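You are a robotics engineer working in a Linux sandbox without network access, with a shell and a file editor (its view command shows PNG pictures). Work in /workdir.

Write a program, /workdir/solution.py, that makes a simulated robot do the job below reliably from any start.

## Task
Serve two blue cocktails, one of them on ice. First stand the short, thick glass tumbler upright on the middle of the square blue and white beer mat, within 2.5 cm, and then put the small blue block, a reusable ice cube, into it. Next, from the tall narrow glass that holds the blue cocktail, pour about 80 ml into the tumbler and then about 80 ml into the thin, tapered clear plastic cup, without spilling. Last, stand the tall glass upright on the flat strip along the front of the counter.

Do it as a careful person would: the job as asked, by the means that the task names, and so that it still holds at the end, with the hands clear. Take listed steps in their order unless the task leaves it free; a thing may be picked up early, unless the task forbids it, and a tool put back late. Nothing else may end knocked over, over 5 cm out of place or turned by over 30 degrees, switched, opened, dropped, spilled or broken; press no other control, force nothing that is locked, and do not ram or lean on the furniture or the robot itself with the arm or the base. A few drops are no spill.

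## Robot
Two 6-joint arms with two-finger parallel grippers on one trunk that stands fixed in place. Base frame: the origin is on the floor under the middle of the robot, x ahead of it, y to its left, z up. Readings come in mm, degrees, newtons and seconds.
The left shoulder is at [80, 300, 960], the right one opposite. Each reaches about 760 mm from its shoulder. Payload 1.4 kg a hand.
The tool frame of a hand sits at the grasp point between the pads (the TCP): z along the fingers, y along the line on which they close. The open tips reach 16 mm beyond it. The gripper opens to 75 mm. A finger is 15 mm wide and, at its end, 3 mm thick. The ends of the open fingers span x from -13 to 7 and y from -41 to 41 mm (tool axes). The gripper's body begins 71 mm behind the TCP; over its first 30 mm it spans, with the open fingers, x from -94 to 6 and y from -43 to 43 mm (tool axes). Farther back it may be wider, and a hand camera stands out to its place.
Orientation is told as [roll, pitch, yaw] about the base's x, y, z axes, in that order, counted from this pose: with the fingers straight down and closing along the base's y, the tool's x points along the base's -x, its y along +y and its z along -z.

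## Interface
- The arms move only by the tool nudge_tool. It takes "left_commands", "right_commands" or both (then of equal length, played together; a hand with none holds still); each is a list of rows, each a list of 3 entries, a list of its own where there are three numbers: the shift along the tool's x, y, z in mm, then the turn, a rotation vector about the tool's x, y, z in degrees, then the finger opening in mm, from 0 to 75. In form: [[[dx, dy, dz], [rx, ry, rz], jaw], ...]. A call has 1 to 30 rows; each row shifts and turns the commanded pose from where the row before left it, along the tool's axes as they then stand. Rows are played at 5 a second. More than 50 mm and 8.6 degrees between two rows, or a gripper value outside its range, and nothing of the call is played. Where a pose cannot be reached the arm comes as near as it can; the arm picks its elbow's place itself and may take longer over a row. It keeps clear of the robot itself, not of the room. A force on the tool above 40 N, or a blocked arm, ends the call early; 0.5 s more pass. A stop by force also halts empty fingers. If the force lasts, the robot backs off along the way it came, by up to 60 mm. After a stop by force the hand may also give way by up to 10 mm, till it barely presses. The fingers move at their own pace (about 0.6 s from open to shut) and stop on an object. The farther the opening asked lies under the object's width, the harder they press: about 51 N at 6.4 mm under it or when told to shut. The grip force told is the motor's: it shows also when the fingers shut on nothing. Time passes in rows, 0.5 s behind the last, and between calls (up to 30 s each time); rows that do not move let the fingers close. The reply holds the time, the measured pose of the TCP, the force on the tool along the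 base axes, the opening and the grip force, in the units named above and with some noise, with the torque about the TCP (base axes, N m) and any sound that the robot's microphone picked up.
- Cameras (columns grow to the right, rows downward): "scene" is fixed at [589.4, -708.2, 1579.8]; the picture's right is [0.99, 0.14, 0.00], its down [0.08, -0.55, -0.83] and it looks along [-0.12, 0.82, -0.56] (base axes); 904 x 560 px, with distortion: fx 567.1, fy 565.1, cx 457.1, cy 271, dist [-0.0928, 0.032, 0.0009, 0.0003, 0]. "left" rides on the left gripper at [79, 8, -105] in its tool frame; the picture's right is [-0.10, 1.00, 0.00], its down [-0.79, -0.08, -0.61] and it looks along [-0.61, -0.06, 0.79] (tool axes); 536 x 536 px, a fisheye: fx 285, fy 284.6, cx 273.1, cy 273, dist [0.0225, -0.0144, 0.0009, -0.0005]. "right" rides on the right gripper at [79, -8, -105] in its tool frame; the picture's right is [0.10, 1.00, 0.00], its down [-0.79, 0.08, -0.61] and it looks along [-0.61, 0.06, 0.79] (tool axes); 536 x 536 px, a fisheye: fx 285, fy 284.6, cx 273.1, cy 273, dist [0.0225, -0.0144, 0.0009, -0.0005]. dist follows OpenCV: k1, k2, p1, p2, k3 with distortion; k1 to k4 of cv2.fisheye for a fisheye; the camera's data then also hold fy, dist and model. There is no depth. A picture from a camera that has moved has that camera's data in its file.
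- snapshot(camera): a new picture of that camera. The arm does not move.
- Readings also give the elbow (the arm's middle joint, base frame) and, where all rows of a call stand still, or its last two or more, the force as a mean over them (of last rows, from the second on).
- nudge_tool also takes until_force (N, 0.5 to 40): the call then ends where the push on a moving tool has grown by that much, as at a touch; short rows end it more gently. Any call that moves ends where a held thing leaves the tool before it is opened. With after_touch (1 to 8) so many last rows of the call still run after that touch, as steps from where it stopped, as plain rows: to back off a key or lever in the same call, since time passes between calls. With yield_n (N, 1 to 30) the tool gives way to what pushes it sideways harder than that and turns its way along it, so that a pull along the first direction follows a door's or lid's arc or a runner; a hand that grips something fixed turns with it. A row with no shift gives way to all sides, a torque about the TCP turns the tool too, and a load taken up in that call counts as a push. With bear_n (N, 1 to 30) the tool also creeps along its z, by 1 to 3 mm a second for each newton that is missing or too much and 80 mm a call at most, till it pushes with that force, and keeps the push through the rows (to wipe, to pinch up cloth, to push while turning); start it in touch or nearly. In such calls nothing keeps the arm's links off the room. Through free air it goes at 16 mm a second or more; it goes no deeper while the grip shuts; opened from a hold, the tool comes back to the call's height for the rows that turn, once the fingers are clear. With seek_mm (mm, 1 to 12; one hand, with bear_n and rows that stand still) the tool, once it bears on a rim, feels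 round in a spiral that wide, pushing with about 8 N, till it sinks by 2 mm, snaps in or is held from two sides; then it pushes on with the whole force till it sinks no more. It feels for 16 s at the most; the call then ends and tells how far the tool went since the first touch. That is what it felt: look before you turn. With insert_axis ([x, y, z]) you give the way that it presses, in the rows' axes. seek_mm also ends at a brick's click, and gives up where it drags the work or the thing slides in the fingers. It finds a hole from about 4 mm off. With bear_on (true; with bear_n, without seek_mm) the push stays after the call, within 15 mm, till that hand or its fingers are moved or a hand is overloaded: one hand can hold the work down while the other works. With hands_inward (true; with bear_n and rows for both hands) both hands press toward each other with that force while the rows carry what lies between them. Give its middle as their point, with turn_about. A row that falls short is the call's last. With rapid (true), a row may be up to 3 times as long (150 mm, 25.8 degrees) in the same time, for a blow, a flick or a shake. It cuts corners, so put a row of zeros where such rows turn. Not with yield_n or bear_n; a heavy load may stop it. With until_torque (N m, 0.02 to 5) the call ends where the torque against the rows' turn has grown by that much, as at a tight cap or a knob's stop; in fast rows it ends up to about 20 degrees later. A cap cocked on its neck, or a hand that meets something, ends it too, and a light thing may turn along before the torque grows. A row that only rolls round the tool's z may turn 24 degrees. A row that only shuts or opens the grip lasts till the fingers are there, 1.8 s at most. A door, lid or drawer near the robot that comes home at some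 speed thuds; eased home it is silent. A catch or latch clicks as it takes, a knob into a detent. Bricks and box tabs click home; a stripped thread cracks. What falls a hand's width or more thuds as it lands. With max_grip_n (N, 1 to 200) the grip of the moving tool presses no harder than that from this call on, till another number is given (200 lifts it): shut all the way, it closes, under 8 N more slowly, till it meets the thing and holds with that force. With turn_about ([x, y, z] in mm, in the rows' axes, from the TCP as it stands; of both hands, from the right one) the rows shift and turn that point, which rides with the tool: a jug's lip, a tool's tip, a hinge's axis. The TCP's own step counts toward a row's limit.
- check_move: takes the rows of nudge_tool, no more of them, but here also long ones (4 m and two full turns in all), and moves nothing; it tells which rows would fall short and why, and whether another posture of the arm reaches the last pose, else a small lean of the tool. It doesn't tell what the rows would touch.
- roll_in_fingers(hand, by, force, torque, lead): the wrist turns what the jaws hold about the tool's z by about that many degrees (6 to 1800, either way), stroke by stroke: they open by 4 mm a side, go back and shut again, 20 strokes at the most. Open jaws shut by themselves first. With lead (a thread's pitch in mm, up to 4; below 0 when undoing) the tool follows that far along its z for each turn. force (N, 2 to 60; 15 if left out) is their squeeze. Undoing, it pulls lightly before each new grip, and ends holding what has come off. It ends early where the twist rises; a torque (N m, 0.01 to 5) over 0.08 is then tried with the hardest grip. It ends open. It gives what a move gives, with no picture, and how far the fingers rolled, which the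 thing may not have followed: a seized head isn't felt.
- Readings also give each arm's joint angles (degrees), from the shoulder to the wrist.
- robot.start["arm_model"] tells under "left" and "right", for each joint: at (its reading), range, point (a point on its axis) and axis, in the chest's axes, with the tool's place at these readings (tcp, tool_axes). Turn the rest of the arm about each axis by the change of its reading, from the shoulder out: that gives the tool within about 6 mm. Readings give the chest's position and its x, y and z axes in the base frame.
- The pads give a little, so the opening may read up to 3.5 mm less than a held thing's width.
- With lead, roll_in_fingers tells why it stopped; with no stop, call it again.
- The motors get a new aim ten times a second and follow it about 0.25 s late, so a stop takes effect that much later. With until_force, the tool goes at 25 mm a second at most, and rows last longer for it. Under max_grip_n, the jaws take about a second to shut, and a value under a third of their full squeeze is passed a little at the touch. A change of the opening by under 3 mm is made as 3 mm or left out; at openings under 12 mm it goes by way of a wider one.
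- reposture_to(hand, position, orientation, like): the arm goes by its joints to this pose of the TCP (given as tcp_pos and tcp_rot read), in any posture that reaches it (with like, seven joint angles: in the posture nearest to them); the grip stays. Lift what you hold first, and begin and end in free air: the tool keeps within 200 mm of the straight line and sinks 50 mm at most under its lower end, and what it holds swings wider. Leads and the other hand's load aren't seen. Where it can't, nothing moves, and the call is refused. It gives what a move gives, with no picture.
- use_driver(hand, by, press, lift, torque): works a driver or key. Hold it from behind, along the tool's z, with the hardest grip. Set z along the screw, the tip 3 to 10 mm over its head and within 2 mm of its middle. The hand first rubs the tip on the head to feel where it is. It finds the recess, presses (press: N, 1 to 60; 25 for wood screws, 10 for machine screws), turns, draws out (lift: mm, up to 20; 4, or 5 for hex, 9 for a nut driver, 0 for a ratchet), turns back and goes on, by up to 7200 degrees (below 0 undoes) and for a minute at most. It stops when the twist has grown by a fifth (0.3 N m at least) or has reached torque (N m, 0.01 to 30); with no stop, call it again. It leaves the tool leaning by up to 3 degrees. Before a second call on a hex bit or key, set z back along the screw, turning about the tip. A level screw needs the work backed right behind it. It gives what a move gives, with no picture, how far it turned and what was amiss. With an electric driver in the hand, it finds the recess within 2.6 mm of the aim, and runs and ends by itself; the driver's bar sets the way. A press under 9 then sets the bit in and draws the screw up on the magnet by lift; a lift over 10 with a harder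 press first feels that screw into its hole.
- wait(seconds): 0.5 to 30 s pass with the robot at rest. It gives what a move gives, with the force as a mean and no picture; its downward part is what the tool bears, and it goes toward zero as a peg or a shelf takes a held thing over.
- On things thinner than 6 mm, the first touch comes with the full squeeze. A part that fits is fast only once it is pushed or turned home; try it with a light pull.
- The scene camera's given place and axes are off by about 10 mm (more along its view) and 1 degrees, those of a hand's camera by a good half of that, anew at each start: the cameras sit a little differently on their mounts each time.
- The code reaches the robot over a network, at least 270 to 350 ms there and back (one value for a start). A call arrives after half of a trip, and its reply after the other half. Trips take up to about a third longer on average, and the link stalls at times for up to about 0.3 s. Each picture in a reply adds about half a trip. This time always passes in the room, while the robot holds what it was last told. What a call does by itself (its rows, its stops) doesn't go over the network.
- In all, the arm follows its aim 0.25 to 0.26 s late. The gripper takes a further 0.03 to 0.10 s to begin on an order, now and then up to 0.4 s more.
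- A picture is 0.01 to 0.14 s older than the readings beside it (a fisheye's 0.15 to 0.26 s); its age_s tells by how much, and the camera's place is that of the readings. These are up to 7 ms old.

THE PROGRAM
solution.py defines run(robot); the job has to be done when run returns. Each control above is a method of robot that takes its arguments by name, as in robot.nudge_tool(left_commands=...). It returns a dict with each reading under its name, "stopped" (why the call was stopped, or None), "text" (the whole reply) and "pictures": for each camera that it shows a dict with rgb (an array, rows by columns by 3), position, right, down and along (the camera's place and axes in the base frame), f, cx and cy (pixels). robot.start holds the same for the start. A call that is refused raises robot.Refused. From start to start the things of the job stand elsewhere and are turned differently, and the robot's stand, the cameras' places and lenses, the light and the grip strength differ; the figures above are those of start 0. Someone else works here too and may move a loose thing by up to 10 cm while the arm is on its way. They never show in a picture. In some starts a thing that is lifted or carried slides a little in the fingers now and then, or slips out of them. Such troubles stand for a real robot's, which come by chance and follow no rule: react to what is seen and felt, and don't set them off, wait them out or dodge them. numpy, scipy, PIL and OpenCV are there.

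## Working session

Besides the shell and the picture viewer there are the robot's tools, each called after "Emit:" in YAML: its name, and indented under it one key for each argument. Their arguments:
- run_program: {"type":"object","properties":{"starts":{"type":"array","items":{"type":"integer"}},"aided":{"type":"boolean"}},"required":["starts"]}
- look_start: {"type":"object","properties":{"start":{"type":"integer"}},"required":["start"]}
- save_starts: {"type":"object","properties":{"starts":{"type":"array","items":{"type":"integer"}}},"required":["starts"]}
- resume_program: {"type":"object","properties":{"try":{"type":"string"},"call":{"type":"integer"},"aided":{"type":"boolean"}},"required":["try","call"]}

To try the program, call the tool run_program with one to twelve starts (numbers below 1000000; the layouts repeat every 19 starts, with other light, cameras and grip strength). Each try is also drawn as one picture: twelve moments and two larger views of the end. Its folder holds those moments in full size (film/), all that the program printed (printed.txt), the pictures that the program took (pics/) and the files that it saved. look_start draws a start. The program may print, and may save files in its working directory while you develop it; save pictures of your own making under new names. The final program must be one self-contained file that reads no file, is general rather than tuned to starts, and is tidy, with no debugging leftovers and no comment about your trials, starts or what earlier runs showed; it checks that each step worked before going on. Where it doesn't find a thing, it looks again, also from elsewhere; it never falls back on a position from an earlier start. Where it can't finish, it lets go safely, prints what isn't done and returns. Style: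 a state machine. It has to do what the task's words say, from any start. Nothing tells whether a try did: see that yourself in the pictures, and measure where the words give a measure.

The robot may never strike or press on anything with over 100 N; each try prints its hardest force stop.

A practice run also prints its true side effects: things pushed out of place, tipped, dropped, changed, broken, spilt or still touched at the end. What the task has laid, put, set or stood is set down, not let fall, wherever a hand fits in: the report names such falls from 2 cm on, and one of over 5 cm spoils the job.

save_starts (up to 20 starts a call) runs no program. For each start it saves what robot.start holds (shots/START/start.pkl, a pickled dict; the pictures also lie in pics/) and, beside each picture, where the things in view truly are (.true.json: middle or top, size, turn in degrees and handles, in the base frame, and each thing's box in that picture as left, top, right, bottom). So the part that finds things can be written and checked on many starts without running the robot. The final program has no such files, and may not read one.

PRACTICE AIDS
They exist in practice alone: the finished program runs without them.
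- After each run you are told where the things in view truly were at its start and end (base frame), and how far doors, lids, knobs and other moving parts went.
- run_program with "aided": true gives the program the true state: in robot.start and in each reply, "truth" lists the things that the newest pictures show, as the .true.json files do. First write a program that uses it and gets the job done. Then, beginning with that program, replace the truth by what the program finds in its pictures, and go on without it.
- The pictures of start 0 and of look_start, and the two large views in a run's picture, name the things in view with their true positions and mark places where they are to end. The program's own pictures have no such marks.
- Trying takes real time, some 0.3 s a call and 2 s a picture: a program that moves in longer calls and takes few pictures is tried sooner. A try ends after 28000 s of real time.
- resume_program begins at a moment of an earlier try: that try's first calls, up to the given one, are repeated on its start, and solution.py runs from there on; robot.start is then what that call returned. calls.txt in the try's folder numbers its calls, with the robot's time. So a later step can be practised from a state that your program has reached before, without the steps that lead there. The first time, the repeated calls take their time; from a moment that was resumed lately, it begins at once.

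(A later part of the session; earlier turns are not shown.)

View /tmp/b.png

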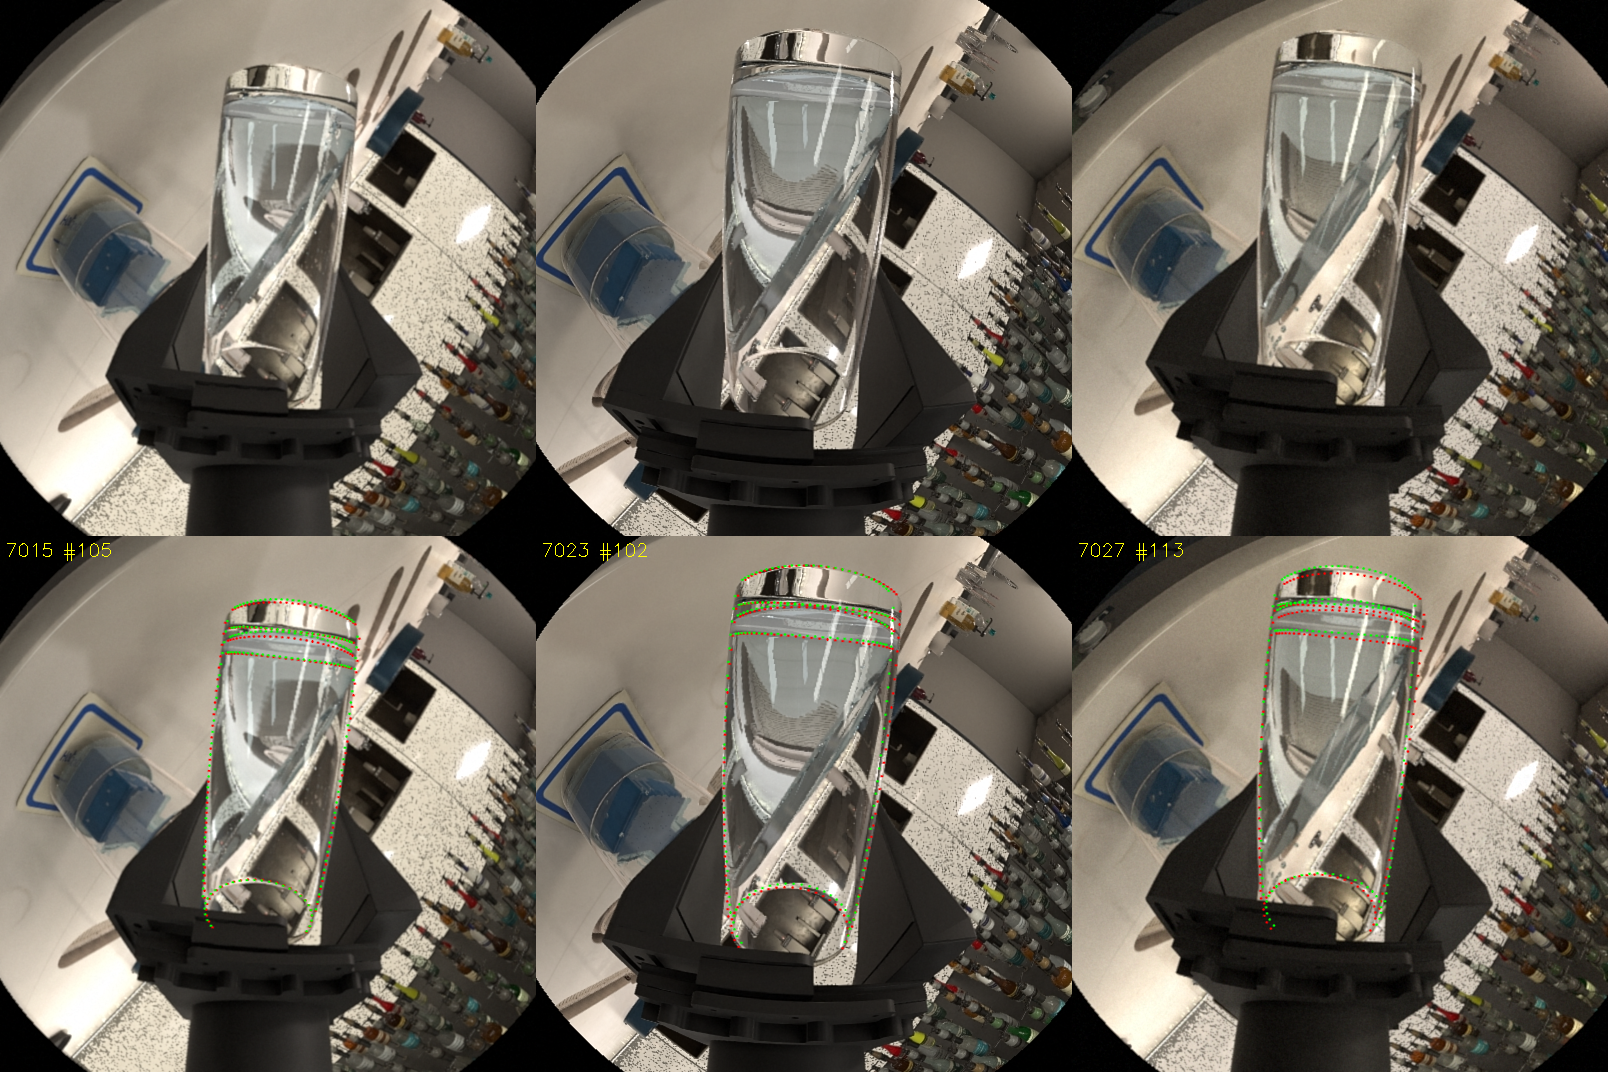

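```bash
cd /workdir && cat > dev/brink2.py <<'EOF'
from brink import *
np.set_printoptions(precision=1,suppress=True,linewidth=200)
def seat(view,load,side,margin=0.04):
    cu=m.CloseUp(view)
    best,bs=cu.locate(load,np.array([0.7,0.5,0.3,0.25,0.5])); s0=bs; sw=[]
    for slide in (0,22,44):
        g=load._replace(foot=load.foot-slide*load.axes[:,2])
        f,s=cu.locate(g,np.array([9,4,side,side,6])); sw.append(s)
        if s>bs+margin: best,bs=f,s
        if bs>0.7: break
    return best,bs,s0,sw
for c in cases(sorted(glob.glob('/workdir/runs/023_*'))):
    b,a=c['before'],c['after']; t=lambda l:l.tilt(c['aim'][1])
    row='%s #%3d true? dt %5.1f d %4.1f | used %5.1f'%(c['run'],c['n'],t(a)-t(b),np.linalg.norm(a.foot-b.foot),t(c['used'])-t(b))
    for side in (0.15,0.3):
        l,s,s0,sw=seat(c['view'],b,side)
        row+=' | s%.2f s0 %.2f sw %.2f dt %5.1f d %4.1f'%(s,s0,sw[0],t(l)-t(b),np.linalg.norm(l.foot-b.foot))
    print(row,flush=True)
EOF
cd dev && python3 brink2.py
```

```text
7011 #101 true? dt  -1.4 d  4.5 | used  -0.0 | s0.75 s0 0.75 sw 0.75 dt  -0.0 d  0.6 | s0.75 s0 0.75 sw 0.75 dt  -0.0 d  0.6
7011 #114 true? dt  -0.6 d  3.1 | used   0.1 | s0.76 s0 0.76 sw 0.77 dt   0.1 d  0.8 | s0.76 s0 0.76 sw 0.77 dt   0.1 d  0.8
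7011 #127 true? dt   1.2 d  9.9 | used   1.2 | s0.66 s0 0.31 sw 0.66 dt   0.9 d 10.8 | s0.66 s0 0.31 sw 0.66 dt   1.0 d 10.8
7011 #167 true? dt   0.1 d  0.2 | used   0.1 | s0.63 s0 0.63 sw 0.64 dt   0.1 d  0.6 | s0.63 s0 0.63 sw 0.64 dt   0.1 d  0.5
7012 # 93 true? dt   0.0 d  0.2 | used  -0.0 | s0.77 s0 0.77 sw 0.78 dt  -0.1 d  0.4 | s0.77 s0 0.77 sw 0.78 dt  -0.0 d  0.4
7012 #104 true? dt   0.5 d  0.3 | used  -1.7 | s0.74 s0 0.74 sw 0.74 dt   0.0 d  0.5 | s0.74 s0 0.74 sw 0.74 dt   0.0 d  0.5
7012 #118 true? dt   0.1 d  0.1 | used   0.1 | s0.70 s0 0.70 sw 0.70 dt   0.1 d  0.3 | s0.70 s0 0.70 sw 0.71 dt   0.1 d  0.3
7012 #129 true? dt   0.1 d  0.1 | used   0.1 | s0.65 s0 0.65 sw 0.66 dt   0.1 d  0.4 | s0.65 s0 0.65 sw 0.66 dt   0.2 d  0.4
7014 # 92 true? dt  -0.1 d  0.4 | used  -0.0 | s0.76 s0 0.76 sw 0.77 dt   0.0 d  0.4 | s0.76 s0 0.76 sw 0.77 dt  -0.0 d  0.5
7014 #104 true? dt  -0.0 d  0.3 | used   0.0 | s0.82 s0 0.82 sw 0.82 dt   0.0 d  0.5 | s0.82 s0 0.82 sw 0.82 dt   0.0 d  0.5
7014 #116 true? dt   0.0 d  0.3 | used   0.1 | s0.69 s0 0.69 sw 0.70 dt   0.1 d  0.6 | s0.70 s0 0.70 sw 0.70 dt   0.1 d  0.6
7014 #127 true? dt   0.1 d  0.3 | used   0.2 | s0.69 s0 0.69 sw 0.71 dt   0.2 d  0.5 | s0.69 s0 0.69 sw 0.72 dt   0.2 d  0.5
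7015 # 94 true? dt  -0.1 d  2.7 | used  -0.0 | s0.75 s0 0.75 sw 0.77 dt  -0.1 d  0.5 | s0.75 s0 0.75 sw 0.78 dt  -0.1 d  0.5
7015 #105 true? dt  -0.6 d  4.4 | used  -0.6 | s0.78 s0 0.78 sw 0.82 dt  -0.1 d  1.1 | s0.82 s0 0.78 sw 0.82 dt  -0.7 d  4.3
7015 #116 true? dt   0.0 d  0.1 | used   0.1 | s0.68 s0 0.68 sw 0.69 dt   0.1 d  0.4 | s0.68 s0 0.68 sw 0.69 dt   0.1 d  0.4
7015 #129 true? dt   0.0 d  0.1 | used   0.0 | s0.60 s0 0.60 sw 0.61 dt   0.0 d  0.4 | s0.60 s0 0.60 sw 0.61 dt   0.0 d  0.4
7017 #101 true? dt  -0.0 d  0.3 | used   0.0 | s0.80 s0 0.80 sw 0.81 dt  -0.0 d  0.5 | s0.80 s0 0.80 sw 0.81 dt   0.0 d  0.5
7017 #112 true? dt  -0.1 d  0.2 | used  -0.0 | s0.76 s0 0.76 sw 0.76 dt  -0.0 d  0.5 | s0.76 s0 0.76 sw 0.76 dt  -0.0 d  0.5
7017 #123 true? dt  -0.0 d  0.2 | used   0.1 | s0.73 s0 0.73 sw 0.73 dt   0.0 d  0.5 | s0.73 s0 0.73 sw 0.73 dt   0.1 d  0.5
7017 #134 true? dt  -0.0 d  0.1 | used   0.0 | s0.56 s0 0.56 sw 0.58 dt   0.2 d  0.6 | s0.56 s0 0.56 sw 0.57 dt   0.2 d  0.6
7019 # 92 true? dt   0.0 d  0.3 | used   0.0 | s0.90 s0 0.90 sw 0.90 dt  -0.0 d  0.7 | s0.90 s0 0.90 sw 0.90 dt   0.0 d  0.7
7019 #102 true? dt  -0.1 d  0.2 | used  -0.1 | s0.91 s0 0.91 sw 0.92 dt  -0.1 d  0.7 | s0.91 s0 0.91 sw 0.92 dt  -0.1 d  0.7
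7019 #113 true? dt   0.1 d  0.1 | used   0.1 | s0.74 s0 0.74 sw 0.74 dt   0.1 d  0.4 | s0.74 s0 0.74 sw 0.74 dt   0.1 d  0.4
7019 #124 true? dt   0.1 d  0.3 | used   0.2 | s0.72 s0 0.72 sw 0.74 dt   0.2 d  0.6 | s0.73 s0 0.73 sw 0.74 dt   0.2 d  0.7
7020 # 94 true? dt  -0.1 d  0.6 | used  -0.1 | s0.78 s0 0.78 sw 0.80 dt  -0.1 d  0.9 | s0.78 s0 0.78 sw 0.80 dt  -0.1 d  0.9
7020 #105 true? dt  -0.1 d  0.4 | used  -0.1 | s0.71 s0 0.71 sw 0.72 dt  -0.1 d  0.8 | s0.71 s0 0.71 sw 0.73 dt  -0.1 d  0.8
7020 #117 true? dt  -0.0 d  0.2 | used   0.0 | s0.70 s0 0.70 sw 0.71 dt  -0.0 d  0.5 | s0.70 s0 0.70 sw 0.71 dt   0.0 d  0.5
7020 #129 true? dt  -0.0 d  0.2 | used   0.1 | s0.62 s0 0.62 sw 0.64 dt   0.1 d  0.4 | s0.62 s0 0.62 sw 0.64 dt   0.1 d  0.4
7023 # 91 true? dt  -0.1 d  0.1 | used  -0.1 | s0.87 s0 0.87 sw 0.87 dt  -0.0 d  0.6 | s0.87 s0 0.87 sw 0.88 dt  -0.0 d  0.6
7023 #102 true? dt   0.1 d  0.2 | used  -1.1 | s0.77 s0 0.77 sw 0.78 dt  -0.0 d  0.5 | s0.77 s0 0.77 sw 0.80 dt   0.0 d  0.6
7023 #116 true? dt  -0.0 d  0.1 | used  -0.0 | s0.82 s0 0.82 sw 0.82 dt  -0.0 d  0.4 | s0.82 s0 0.82 sw 0.82 dt  -0.0 d  0.4
7023 #127 true? dt  -0.0 d  0.4 | used   0.1 | s0.75 s0 0.75 sw 0.75 dt   0.1 d  0.4 | s0.75 s0 0.75 sw 0.75 dt   0.1 d  0.4
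7024 # 92 true? dt   0.0 d  0.2 | used   0.0 | s0.79 s0 0.79 sw 0.79 dt   0.0 d  0.8 | s0.79 s0 0.79 sw 0.79 dt   0.0 d  0.8
7024 #104 true? dt   0.1 d  0.2 | used   0.1 | s0.79 s0 0.79 sw 0.79 dt   0.1 d  0.9 | s0.79 s0 0.79 sw 0.79 dt   0.1 d  0.8
7024 #116 true? dt  -0.0 d  0.2 | used  -0.0 | s0.67 s0 0.67 sw 0.67 dt   0.0 d  0.5 | s0.67 s0 0.67 sw 0.67 dt   0.0 d  0.6
7024 #127 true? dt   0.0 d  0.2 | used   0.0 | s0.59 s0 0.59 sw 0.60 dt   0.2 d  0.5 | s0.59 s0 0.59 sw 0.60 dt   0.2 d  0.4
7026 #208 true? dt  -0.1 d  0.2 | used   0.0 | s0.76 s0 0.76 sw 0.76 dt   0.0 d  0.9 | s0.76 s0 0.76 sw 0.76 dt   0.0 d  0.9
7026 #220 true? dt  -0.0 d  0.1 | used   0.0 | s0.77 s0 0.77 sw 0.78 dt   0.1 d  1.0 | s0.77 s0 0.77 sw 0.78 dt   0.0 d  0.9
7026 #231 true? dt   0.1 d  0.1 | used  -0.0 | s0.70 s0 0.70 sw 0.71 dt  -0.0 d  0.7 | s0.70 s0 0.70 sw 0.71 dt  -0.0 d  0.7
7026 #242 true? dt   0.1 d  0.1 | used   0.0 | s0.60 s0 0.60 sw 0.60 dt  -0.2 d  0.4 | s0.60 s0 0.60 sw 0.60 dt  -0.1 d  0.5
7027 #101 true? dt  -0.1 d  0.1 | used   0.0 | s0.73 s0 0.73 sw 0.73 dt   0.0 d  0.4 | s0.73 s0 0.73 sw 0.73 dt   0.0 d  0.4
7027 #113 true? dt  -1.2 d  2.3 | used  -2.8 | s0.72 s0 0.62 sw 0.72 dt  -1.0 d  5.2 | s0.72 s0 0.63 sw 0.72 dt  -1.0 d  5.4
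7027 #127 true? dt   0.0 d  2.3 | used  -0.0 | s0.68 s0 0.68 sw 0.68 dt  -0.0 d  0.3 | s0.68 s0 0.68 sw 0.68 dt  -0.0 d  0.3
7027 #140 true? dt   0.2 d  2.4 | used   0.0 | s0.51 s0 0.51 sw 0.52 dt   0.0 d  0.4 | s0.51 s0 0.51 sw 0.52 dt   0.0 d  0.5
7028 # 89 true? dt   0.1 d  0.2 | used   0.1 | s0.73 s0 0.73 sw 0.74 dt   0.1 d  0.5 | s0.74 s0 0.74 sw 0.74 dt   0.1 d  0.5
7028 #100 true? dt   0.0 d  0.1 | used   0.0 | s0.77 s0 0.77 sw 0.77 dt   0.0 d  0.5 | s0.77 s0 0.77 sw 0.77 dt   0.0 d  0.4
7028 #111 true? dt   0.0 d  0.2 | used   0.1 | s0.73 s0 0.73 sw 0.73 dt   0.1 d  0.5 | s0.73 s0 0.73 sw 0.73 dt   0.1 d  0.5
7028 #123 true? dt   0.1 d  0.1 | used   0.1 | s0.65 s0 0.65 sw 0.65 dt   0.1 d  0.3 | s0.65 s0 0.65 sw 0.65 dt   0.1 d  0.3
```

```bash
cd /workdir && python3 - <<'EOF'
import re
def sub(f,a,b):
    s=open(f).read(); assert s.count(a)==1,(f,a); open(f,'w').write(s.replace(a,b))
sub('src/i_level.py','''def seat_of_glass(view, load):
    close_up = CloseUp(view)
''','''def seat_of_glass(view, load, sideways=1.5):
    """`sideways` is its play towards either finger, in mm and degrees."""
    close_up = CloseUp(view)
''')
sub('src/i_level.py','np.array([9, 4, 1.5, 1.5, 6])','np.array([9, 4, sideways, sideways, 6])')
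sub('src/j_crew.py','''    def find_seat(self, view, least=0.53):
        """Notes how the load sits in the fingers, from a view of the hand's camera. Returns whether it showed."""
        hand = self.hand
        load, score = SEATS[hand.load.name](hand.masked(hand.in_tool_axes(view), hand.width(), None), hand.load)
''','''    def find_seat(self, view, least=0.53, **options):
        """Notes how the load sits in the fingers, from a view of the hand's camera. Returns whether it showed."""
        hand = self.hand
        view = hand.masked(hand.in_tool_axes(view), hand.width(), None)
        load, score = SEATS[hand.load.name](view, hand.load, **options)
''')
sub('src/k_job.py','''            crew.find_seat(hand.look(), 0.62)
''','''            crew.find_seat(hand.look(), 0.62, sideways=0.25)   # tipped, its inner wall can pass for the outer one
''')
sub('dev/devlog.py','''    def g(view, load):
        l, s = f(view, load);''','''    def g(view, load, **k):
        l, s = f(view, load, **k);''')
EOF
cat src/*.py > solution.py && python3 -m py_compile solution.py && awk 'length>120' solution.py; grep -nE "instrument|pickle|open\(" solution.py; grep -n "SEATS\|seat_of" dev/fake.py dev/fuzz.py; cp solution.py /tmp/sol_024.py; cd dev && (timeout 500 python3 fuzz.py 0 20 2>&1 | tail -20)
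```

```text
0 0 CRASH TypeError: dry.<locals>.seat() got an unexpected keyword argument 'sideways' ['take_glass', 'aim_pour', 'gauge_glass', 'tip_glass'] ['stop'] ['run', 'tip_glass']
1 1 CRASH TypeError: dry.<locals>.seat() got an unexpected keyword argument 'sideways' ['take_glass', 'aim_pour', 'gauge_glass', 'tip_glass'] ['slip tumbler', 'miss'] ['run', 'tip_glass']
2 2 CRASH TypeError: dry.<locals>.seat() got an unexpected keyword argument 'sideways' ['take_glass', 'aim_pour', 'gauge_glass', 'tip_glass'] ['slid glass', 'stop'] ['run', 'tip_glass']
3 3 CRASH TypeError: dry.<locals>.seat() got an unexpected keyword argument 'sideways' ['take_glass', 'aim_pour', 'gauge_glass', 'tip_glass'] ['moved tumbler'] ['run', 'tip_glass']
4 4 CRASH TypeError: dry.<locals>.seat() got an unexpected keyword argument 'sideways' ['take_glass', 'aim_pour', 'gauge_glass', 'tip_glass'] [] ['run', 'tip_glass']
5 5 CRASH TypeError: dry.<locals>.seat() got an unexpected keyword argument 'sideways' ['take_glass', 'aim_pour', 'gauge_glass', 'tip_glass'] ['slid tumbler', 'slip cube'] ['run', 'tip_glass']
6 6 CRASH TypeError: dry.<locals>.seat() got an unexpected keyword argument 'sideways' ['take_glass', 'aim_pour', 'gauge_glass', 'tip_glass'] ['stop'] ['run', 'tip_glass']
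7 7 CRASH TypeError: dry.<locals>.seat() got an unexpected keyword argument 'sideways' ['take_glass', 'aim_pour', 'gauge_glass', 'tip_glass'] ['stop'] ['run', 'tip_glass']
8 8 CRASH TypeError: dry.<locals>.seat() got an unexpected keyword argument 'sideways' ['take_glass', 'aim_pour', 'gauge_glass', 'tip_glass'] ['slip cube'] ['run', 'tip_glass']
9 9 CRASH TypeError: dry.<locals>.seat() got an unexpected keyword argument 'sideways' ['take_glass', 'aim_pour', 'gauge_glass', 'tip_glass'] ['moved tumbler', 'slip cube'] ['run', 'tip_glass']
10 10 CRASH TypeError: dry.<locals>.seat() got an unexpected keyword argument 'sideways' ['take_glass', 'aim_pour', 'gauge_glass', 'tip_glass'] [] ['run', 'tip_glass']
11 11 CRASH TypeError: dry.<locals>.seat() got an unexpected keyword argument 'sideways' ['take_glass', 'aim_pour', 'gauge_glass', 'tip_glass'] [] ['run', 'tip_glass']
12 12 CRASH TypeError: dry.<locals>.seat() got an unexpected keyword argument 'sideways' ['take_glass', 'aim_pour', 'gauge_glass', 'tip_glass'] ['stop', 'slid glass', 'miss'] ['run', 'tip_glass']
13 13 CRASH TypeError: dry.<locals>.seat() got an unexpected keyword argument 'sideways' ['recover', 'aim_pour', 'gauge_glass', 'tip_glass'] ['stop', 'stop'] ['run', 'tip_glass']
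14 14 CRASH TypeError: dry.<locals>.seat() got an unexpected keyword argument 'sideways' ['take_glass', 'aim_pour', 'gauge_glass', 'tip_glass'] ['miss'] ['run', 'tip_glass']
15 15 CRASH TypeError: dry.<locals>.seat() got an unexpected keyword argument 'sideways' ['take_glass', 'aim_pour', 'gauge_glass', 'tip_glass'] [] ['run', 'tip_glass']
16 16 CRASH TypeError: dry.<locals>.seat() got an unexpected keyword argument 'sideways' ['take_glass', 'aim_pour', 'gauge_glass', 'tip_glass'] [] ['run', 'tip_glass']
17 17 CRASH TypeError: dry.<locals>.seat() got an unexpected keyword argument 'sideways' ['take_glass', 'aim_pour', 'gauge_glass', 'tip_glass'] ['slip cube', 'moved glass', 'stop'] ['run', 'tip_glass']
18 18 CRASH TypeError: dry.<locals>.seat() got an unexpected keyword argument 'sideways' ['take_glass', 'aim_pour', 'gauge_glass', 'tip_glass'] [] ['run', 'tip_glass']
0 19 CRASH TypeError: dry.<locals>.seat() got an unexpected keyword argument 'sideways' ['take_glass', 'aim_pour', 'gauge_glass', 'tip_glass'] ['slid cube'] ['run', 'tip_glass']
```

```bash
cd /workdir/dev && grep -n "def seat" *.py && sed -i -E 's/def seat\((.*)\):/def seat(\1, **k):/' $(grep -l "def seat(" dry*.py fake.py fuzz.py 2>/dev/null) ; grep -n "def seat" *.py; (timeout 550 python3 fuzz.py 0 20 2>&1 | tail -20) & (timeout 550 python3 fuzz.py 20 40 2>&1 | tail -20); wait
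```

```text
brink2.py:3:def seat(view,load,side,margin=0.04):
fuzz.py:47:    def seat(c,v,*a):
brink2.py:3:def seat(view,load,side,margin=0.04):
fuzz.py:47:    def seat(c,v,*a, **k):
```

```bash
cd /workdir/dev && (timeout 500 python3 fake.py 3 2>&1 | tail -8); cd ..; cmp solution.py /tmp/sol_024.py && echo same
```

```text
                    ~~~~~^^
  File "/tmp/built.py", line 1639, in run
    state = state() if steps < self.STEPS and setbacks < self.SETBACKS else self.give_up()
            ~~~~~^^
  File "/tmp/built.py", line 1896, in tip_glass
    crew.find_seat(hand.look(), 0.62, sideways=0.25)   # tipped, its inner wall can pass for the outer one
    ~~~~~~~~~~~~~~^^^^^^^^^^^^^^^^^^^^^^^^^^^^^^^^^^
TypeError: dry.<locals>.<lambda>() got an unexpected keyword argument 'sideways'
same
```

```bash
cd /workdir/dev && grep -n "find_seat" fake.py && sed -i -E '/find_seat/s/find_seat *= *lambda ([^:]*):/find_seat=lambda \1,**k:/' fake.py && grep -n "find_seat" fake.py && (timeout 500 python3 fake.py 3 2>&1 | tail -8)
```

```text
46:    V=[200]; m.Crew.find_seat=lambda *a:True; m.Hand.in_tool_axes=lambda *a:None
46:    V=[200]; m.Crew.find_seat=lambda *a,**k:True; m.Hand.in_tool_axes=lambda *a:None
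Poured into the cup: 80 ml
16 t 239 pics 33 cpu 2.5 ['tumbler:l54', 'cube:r44', 'fall 24', 'glass:r75'] setbacks 0 {'tumbler': 78, 'cup': 80} 
Poured into the tumbler: 78 ml
Poured into the cup: 80 ml
17 t 223 pics 33 cpu 2.7 ['tumbler:r44', 'cube:r24', 'fall 17', 'glass:r75'] setbacks 0 {'tumbler': 78, 'cup': 80} 
Poured into the tumbler: 78 ml
Poured into the cup: 80 ml
18 t 211 pics 32 cpu 2.7 ['tumbler:r48', 'cube:r52', 'fall 28', 'glass:r75'] setbacks 0 {'tumbler': 78, 'cup': 80} 
```

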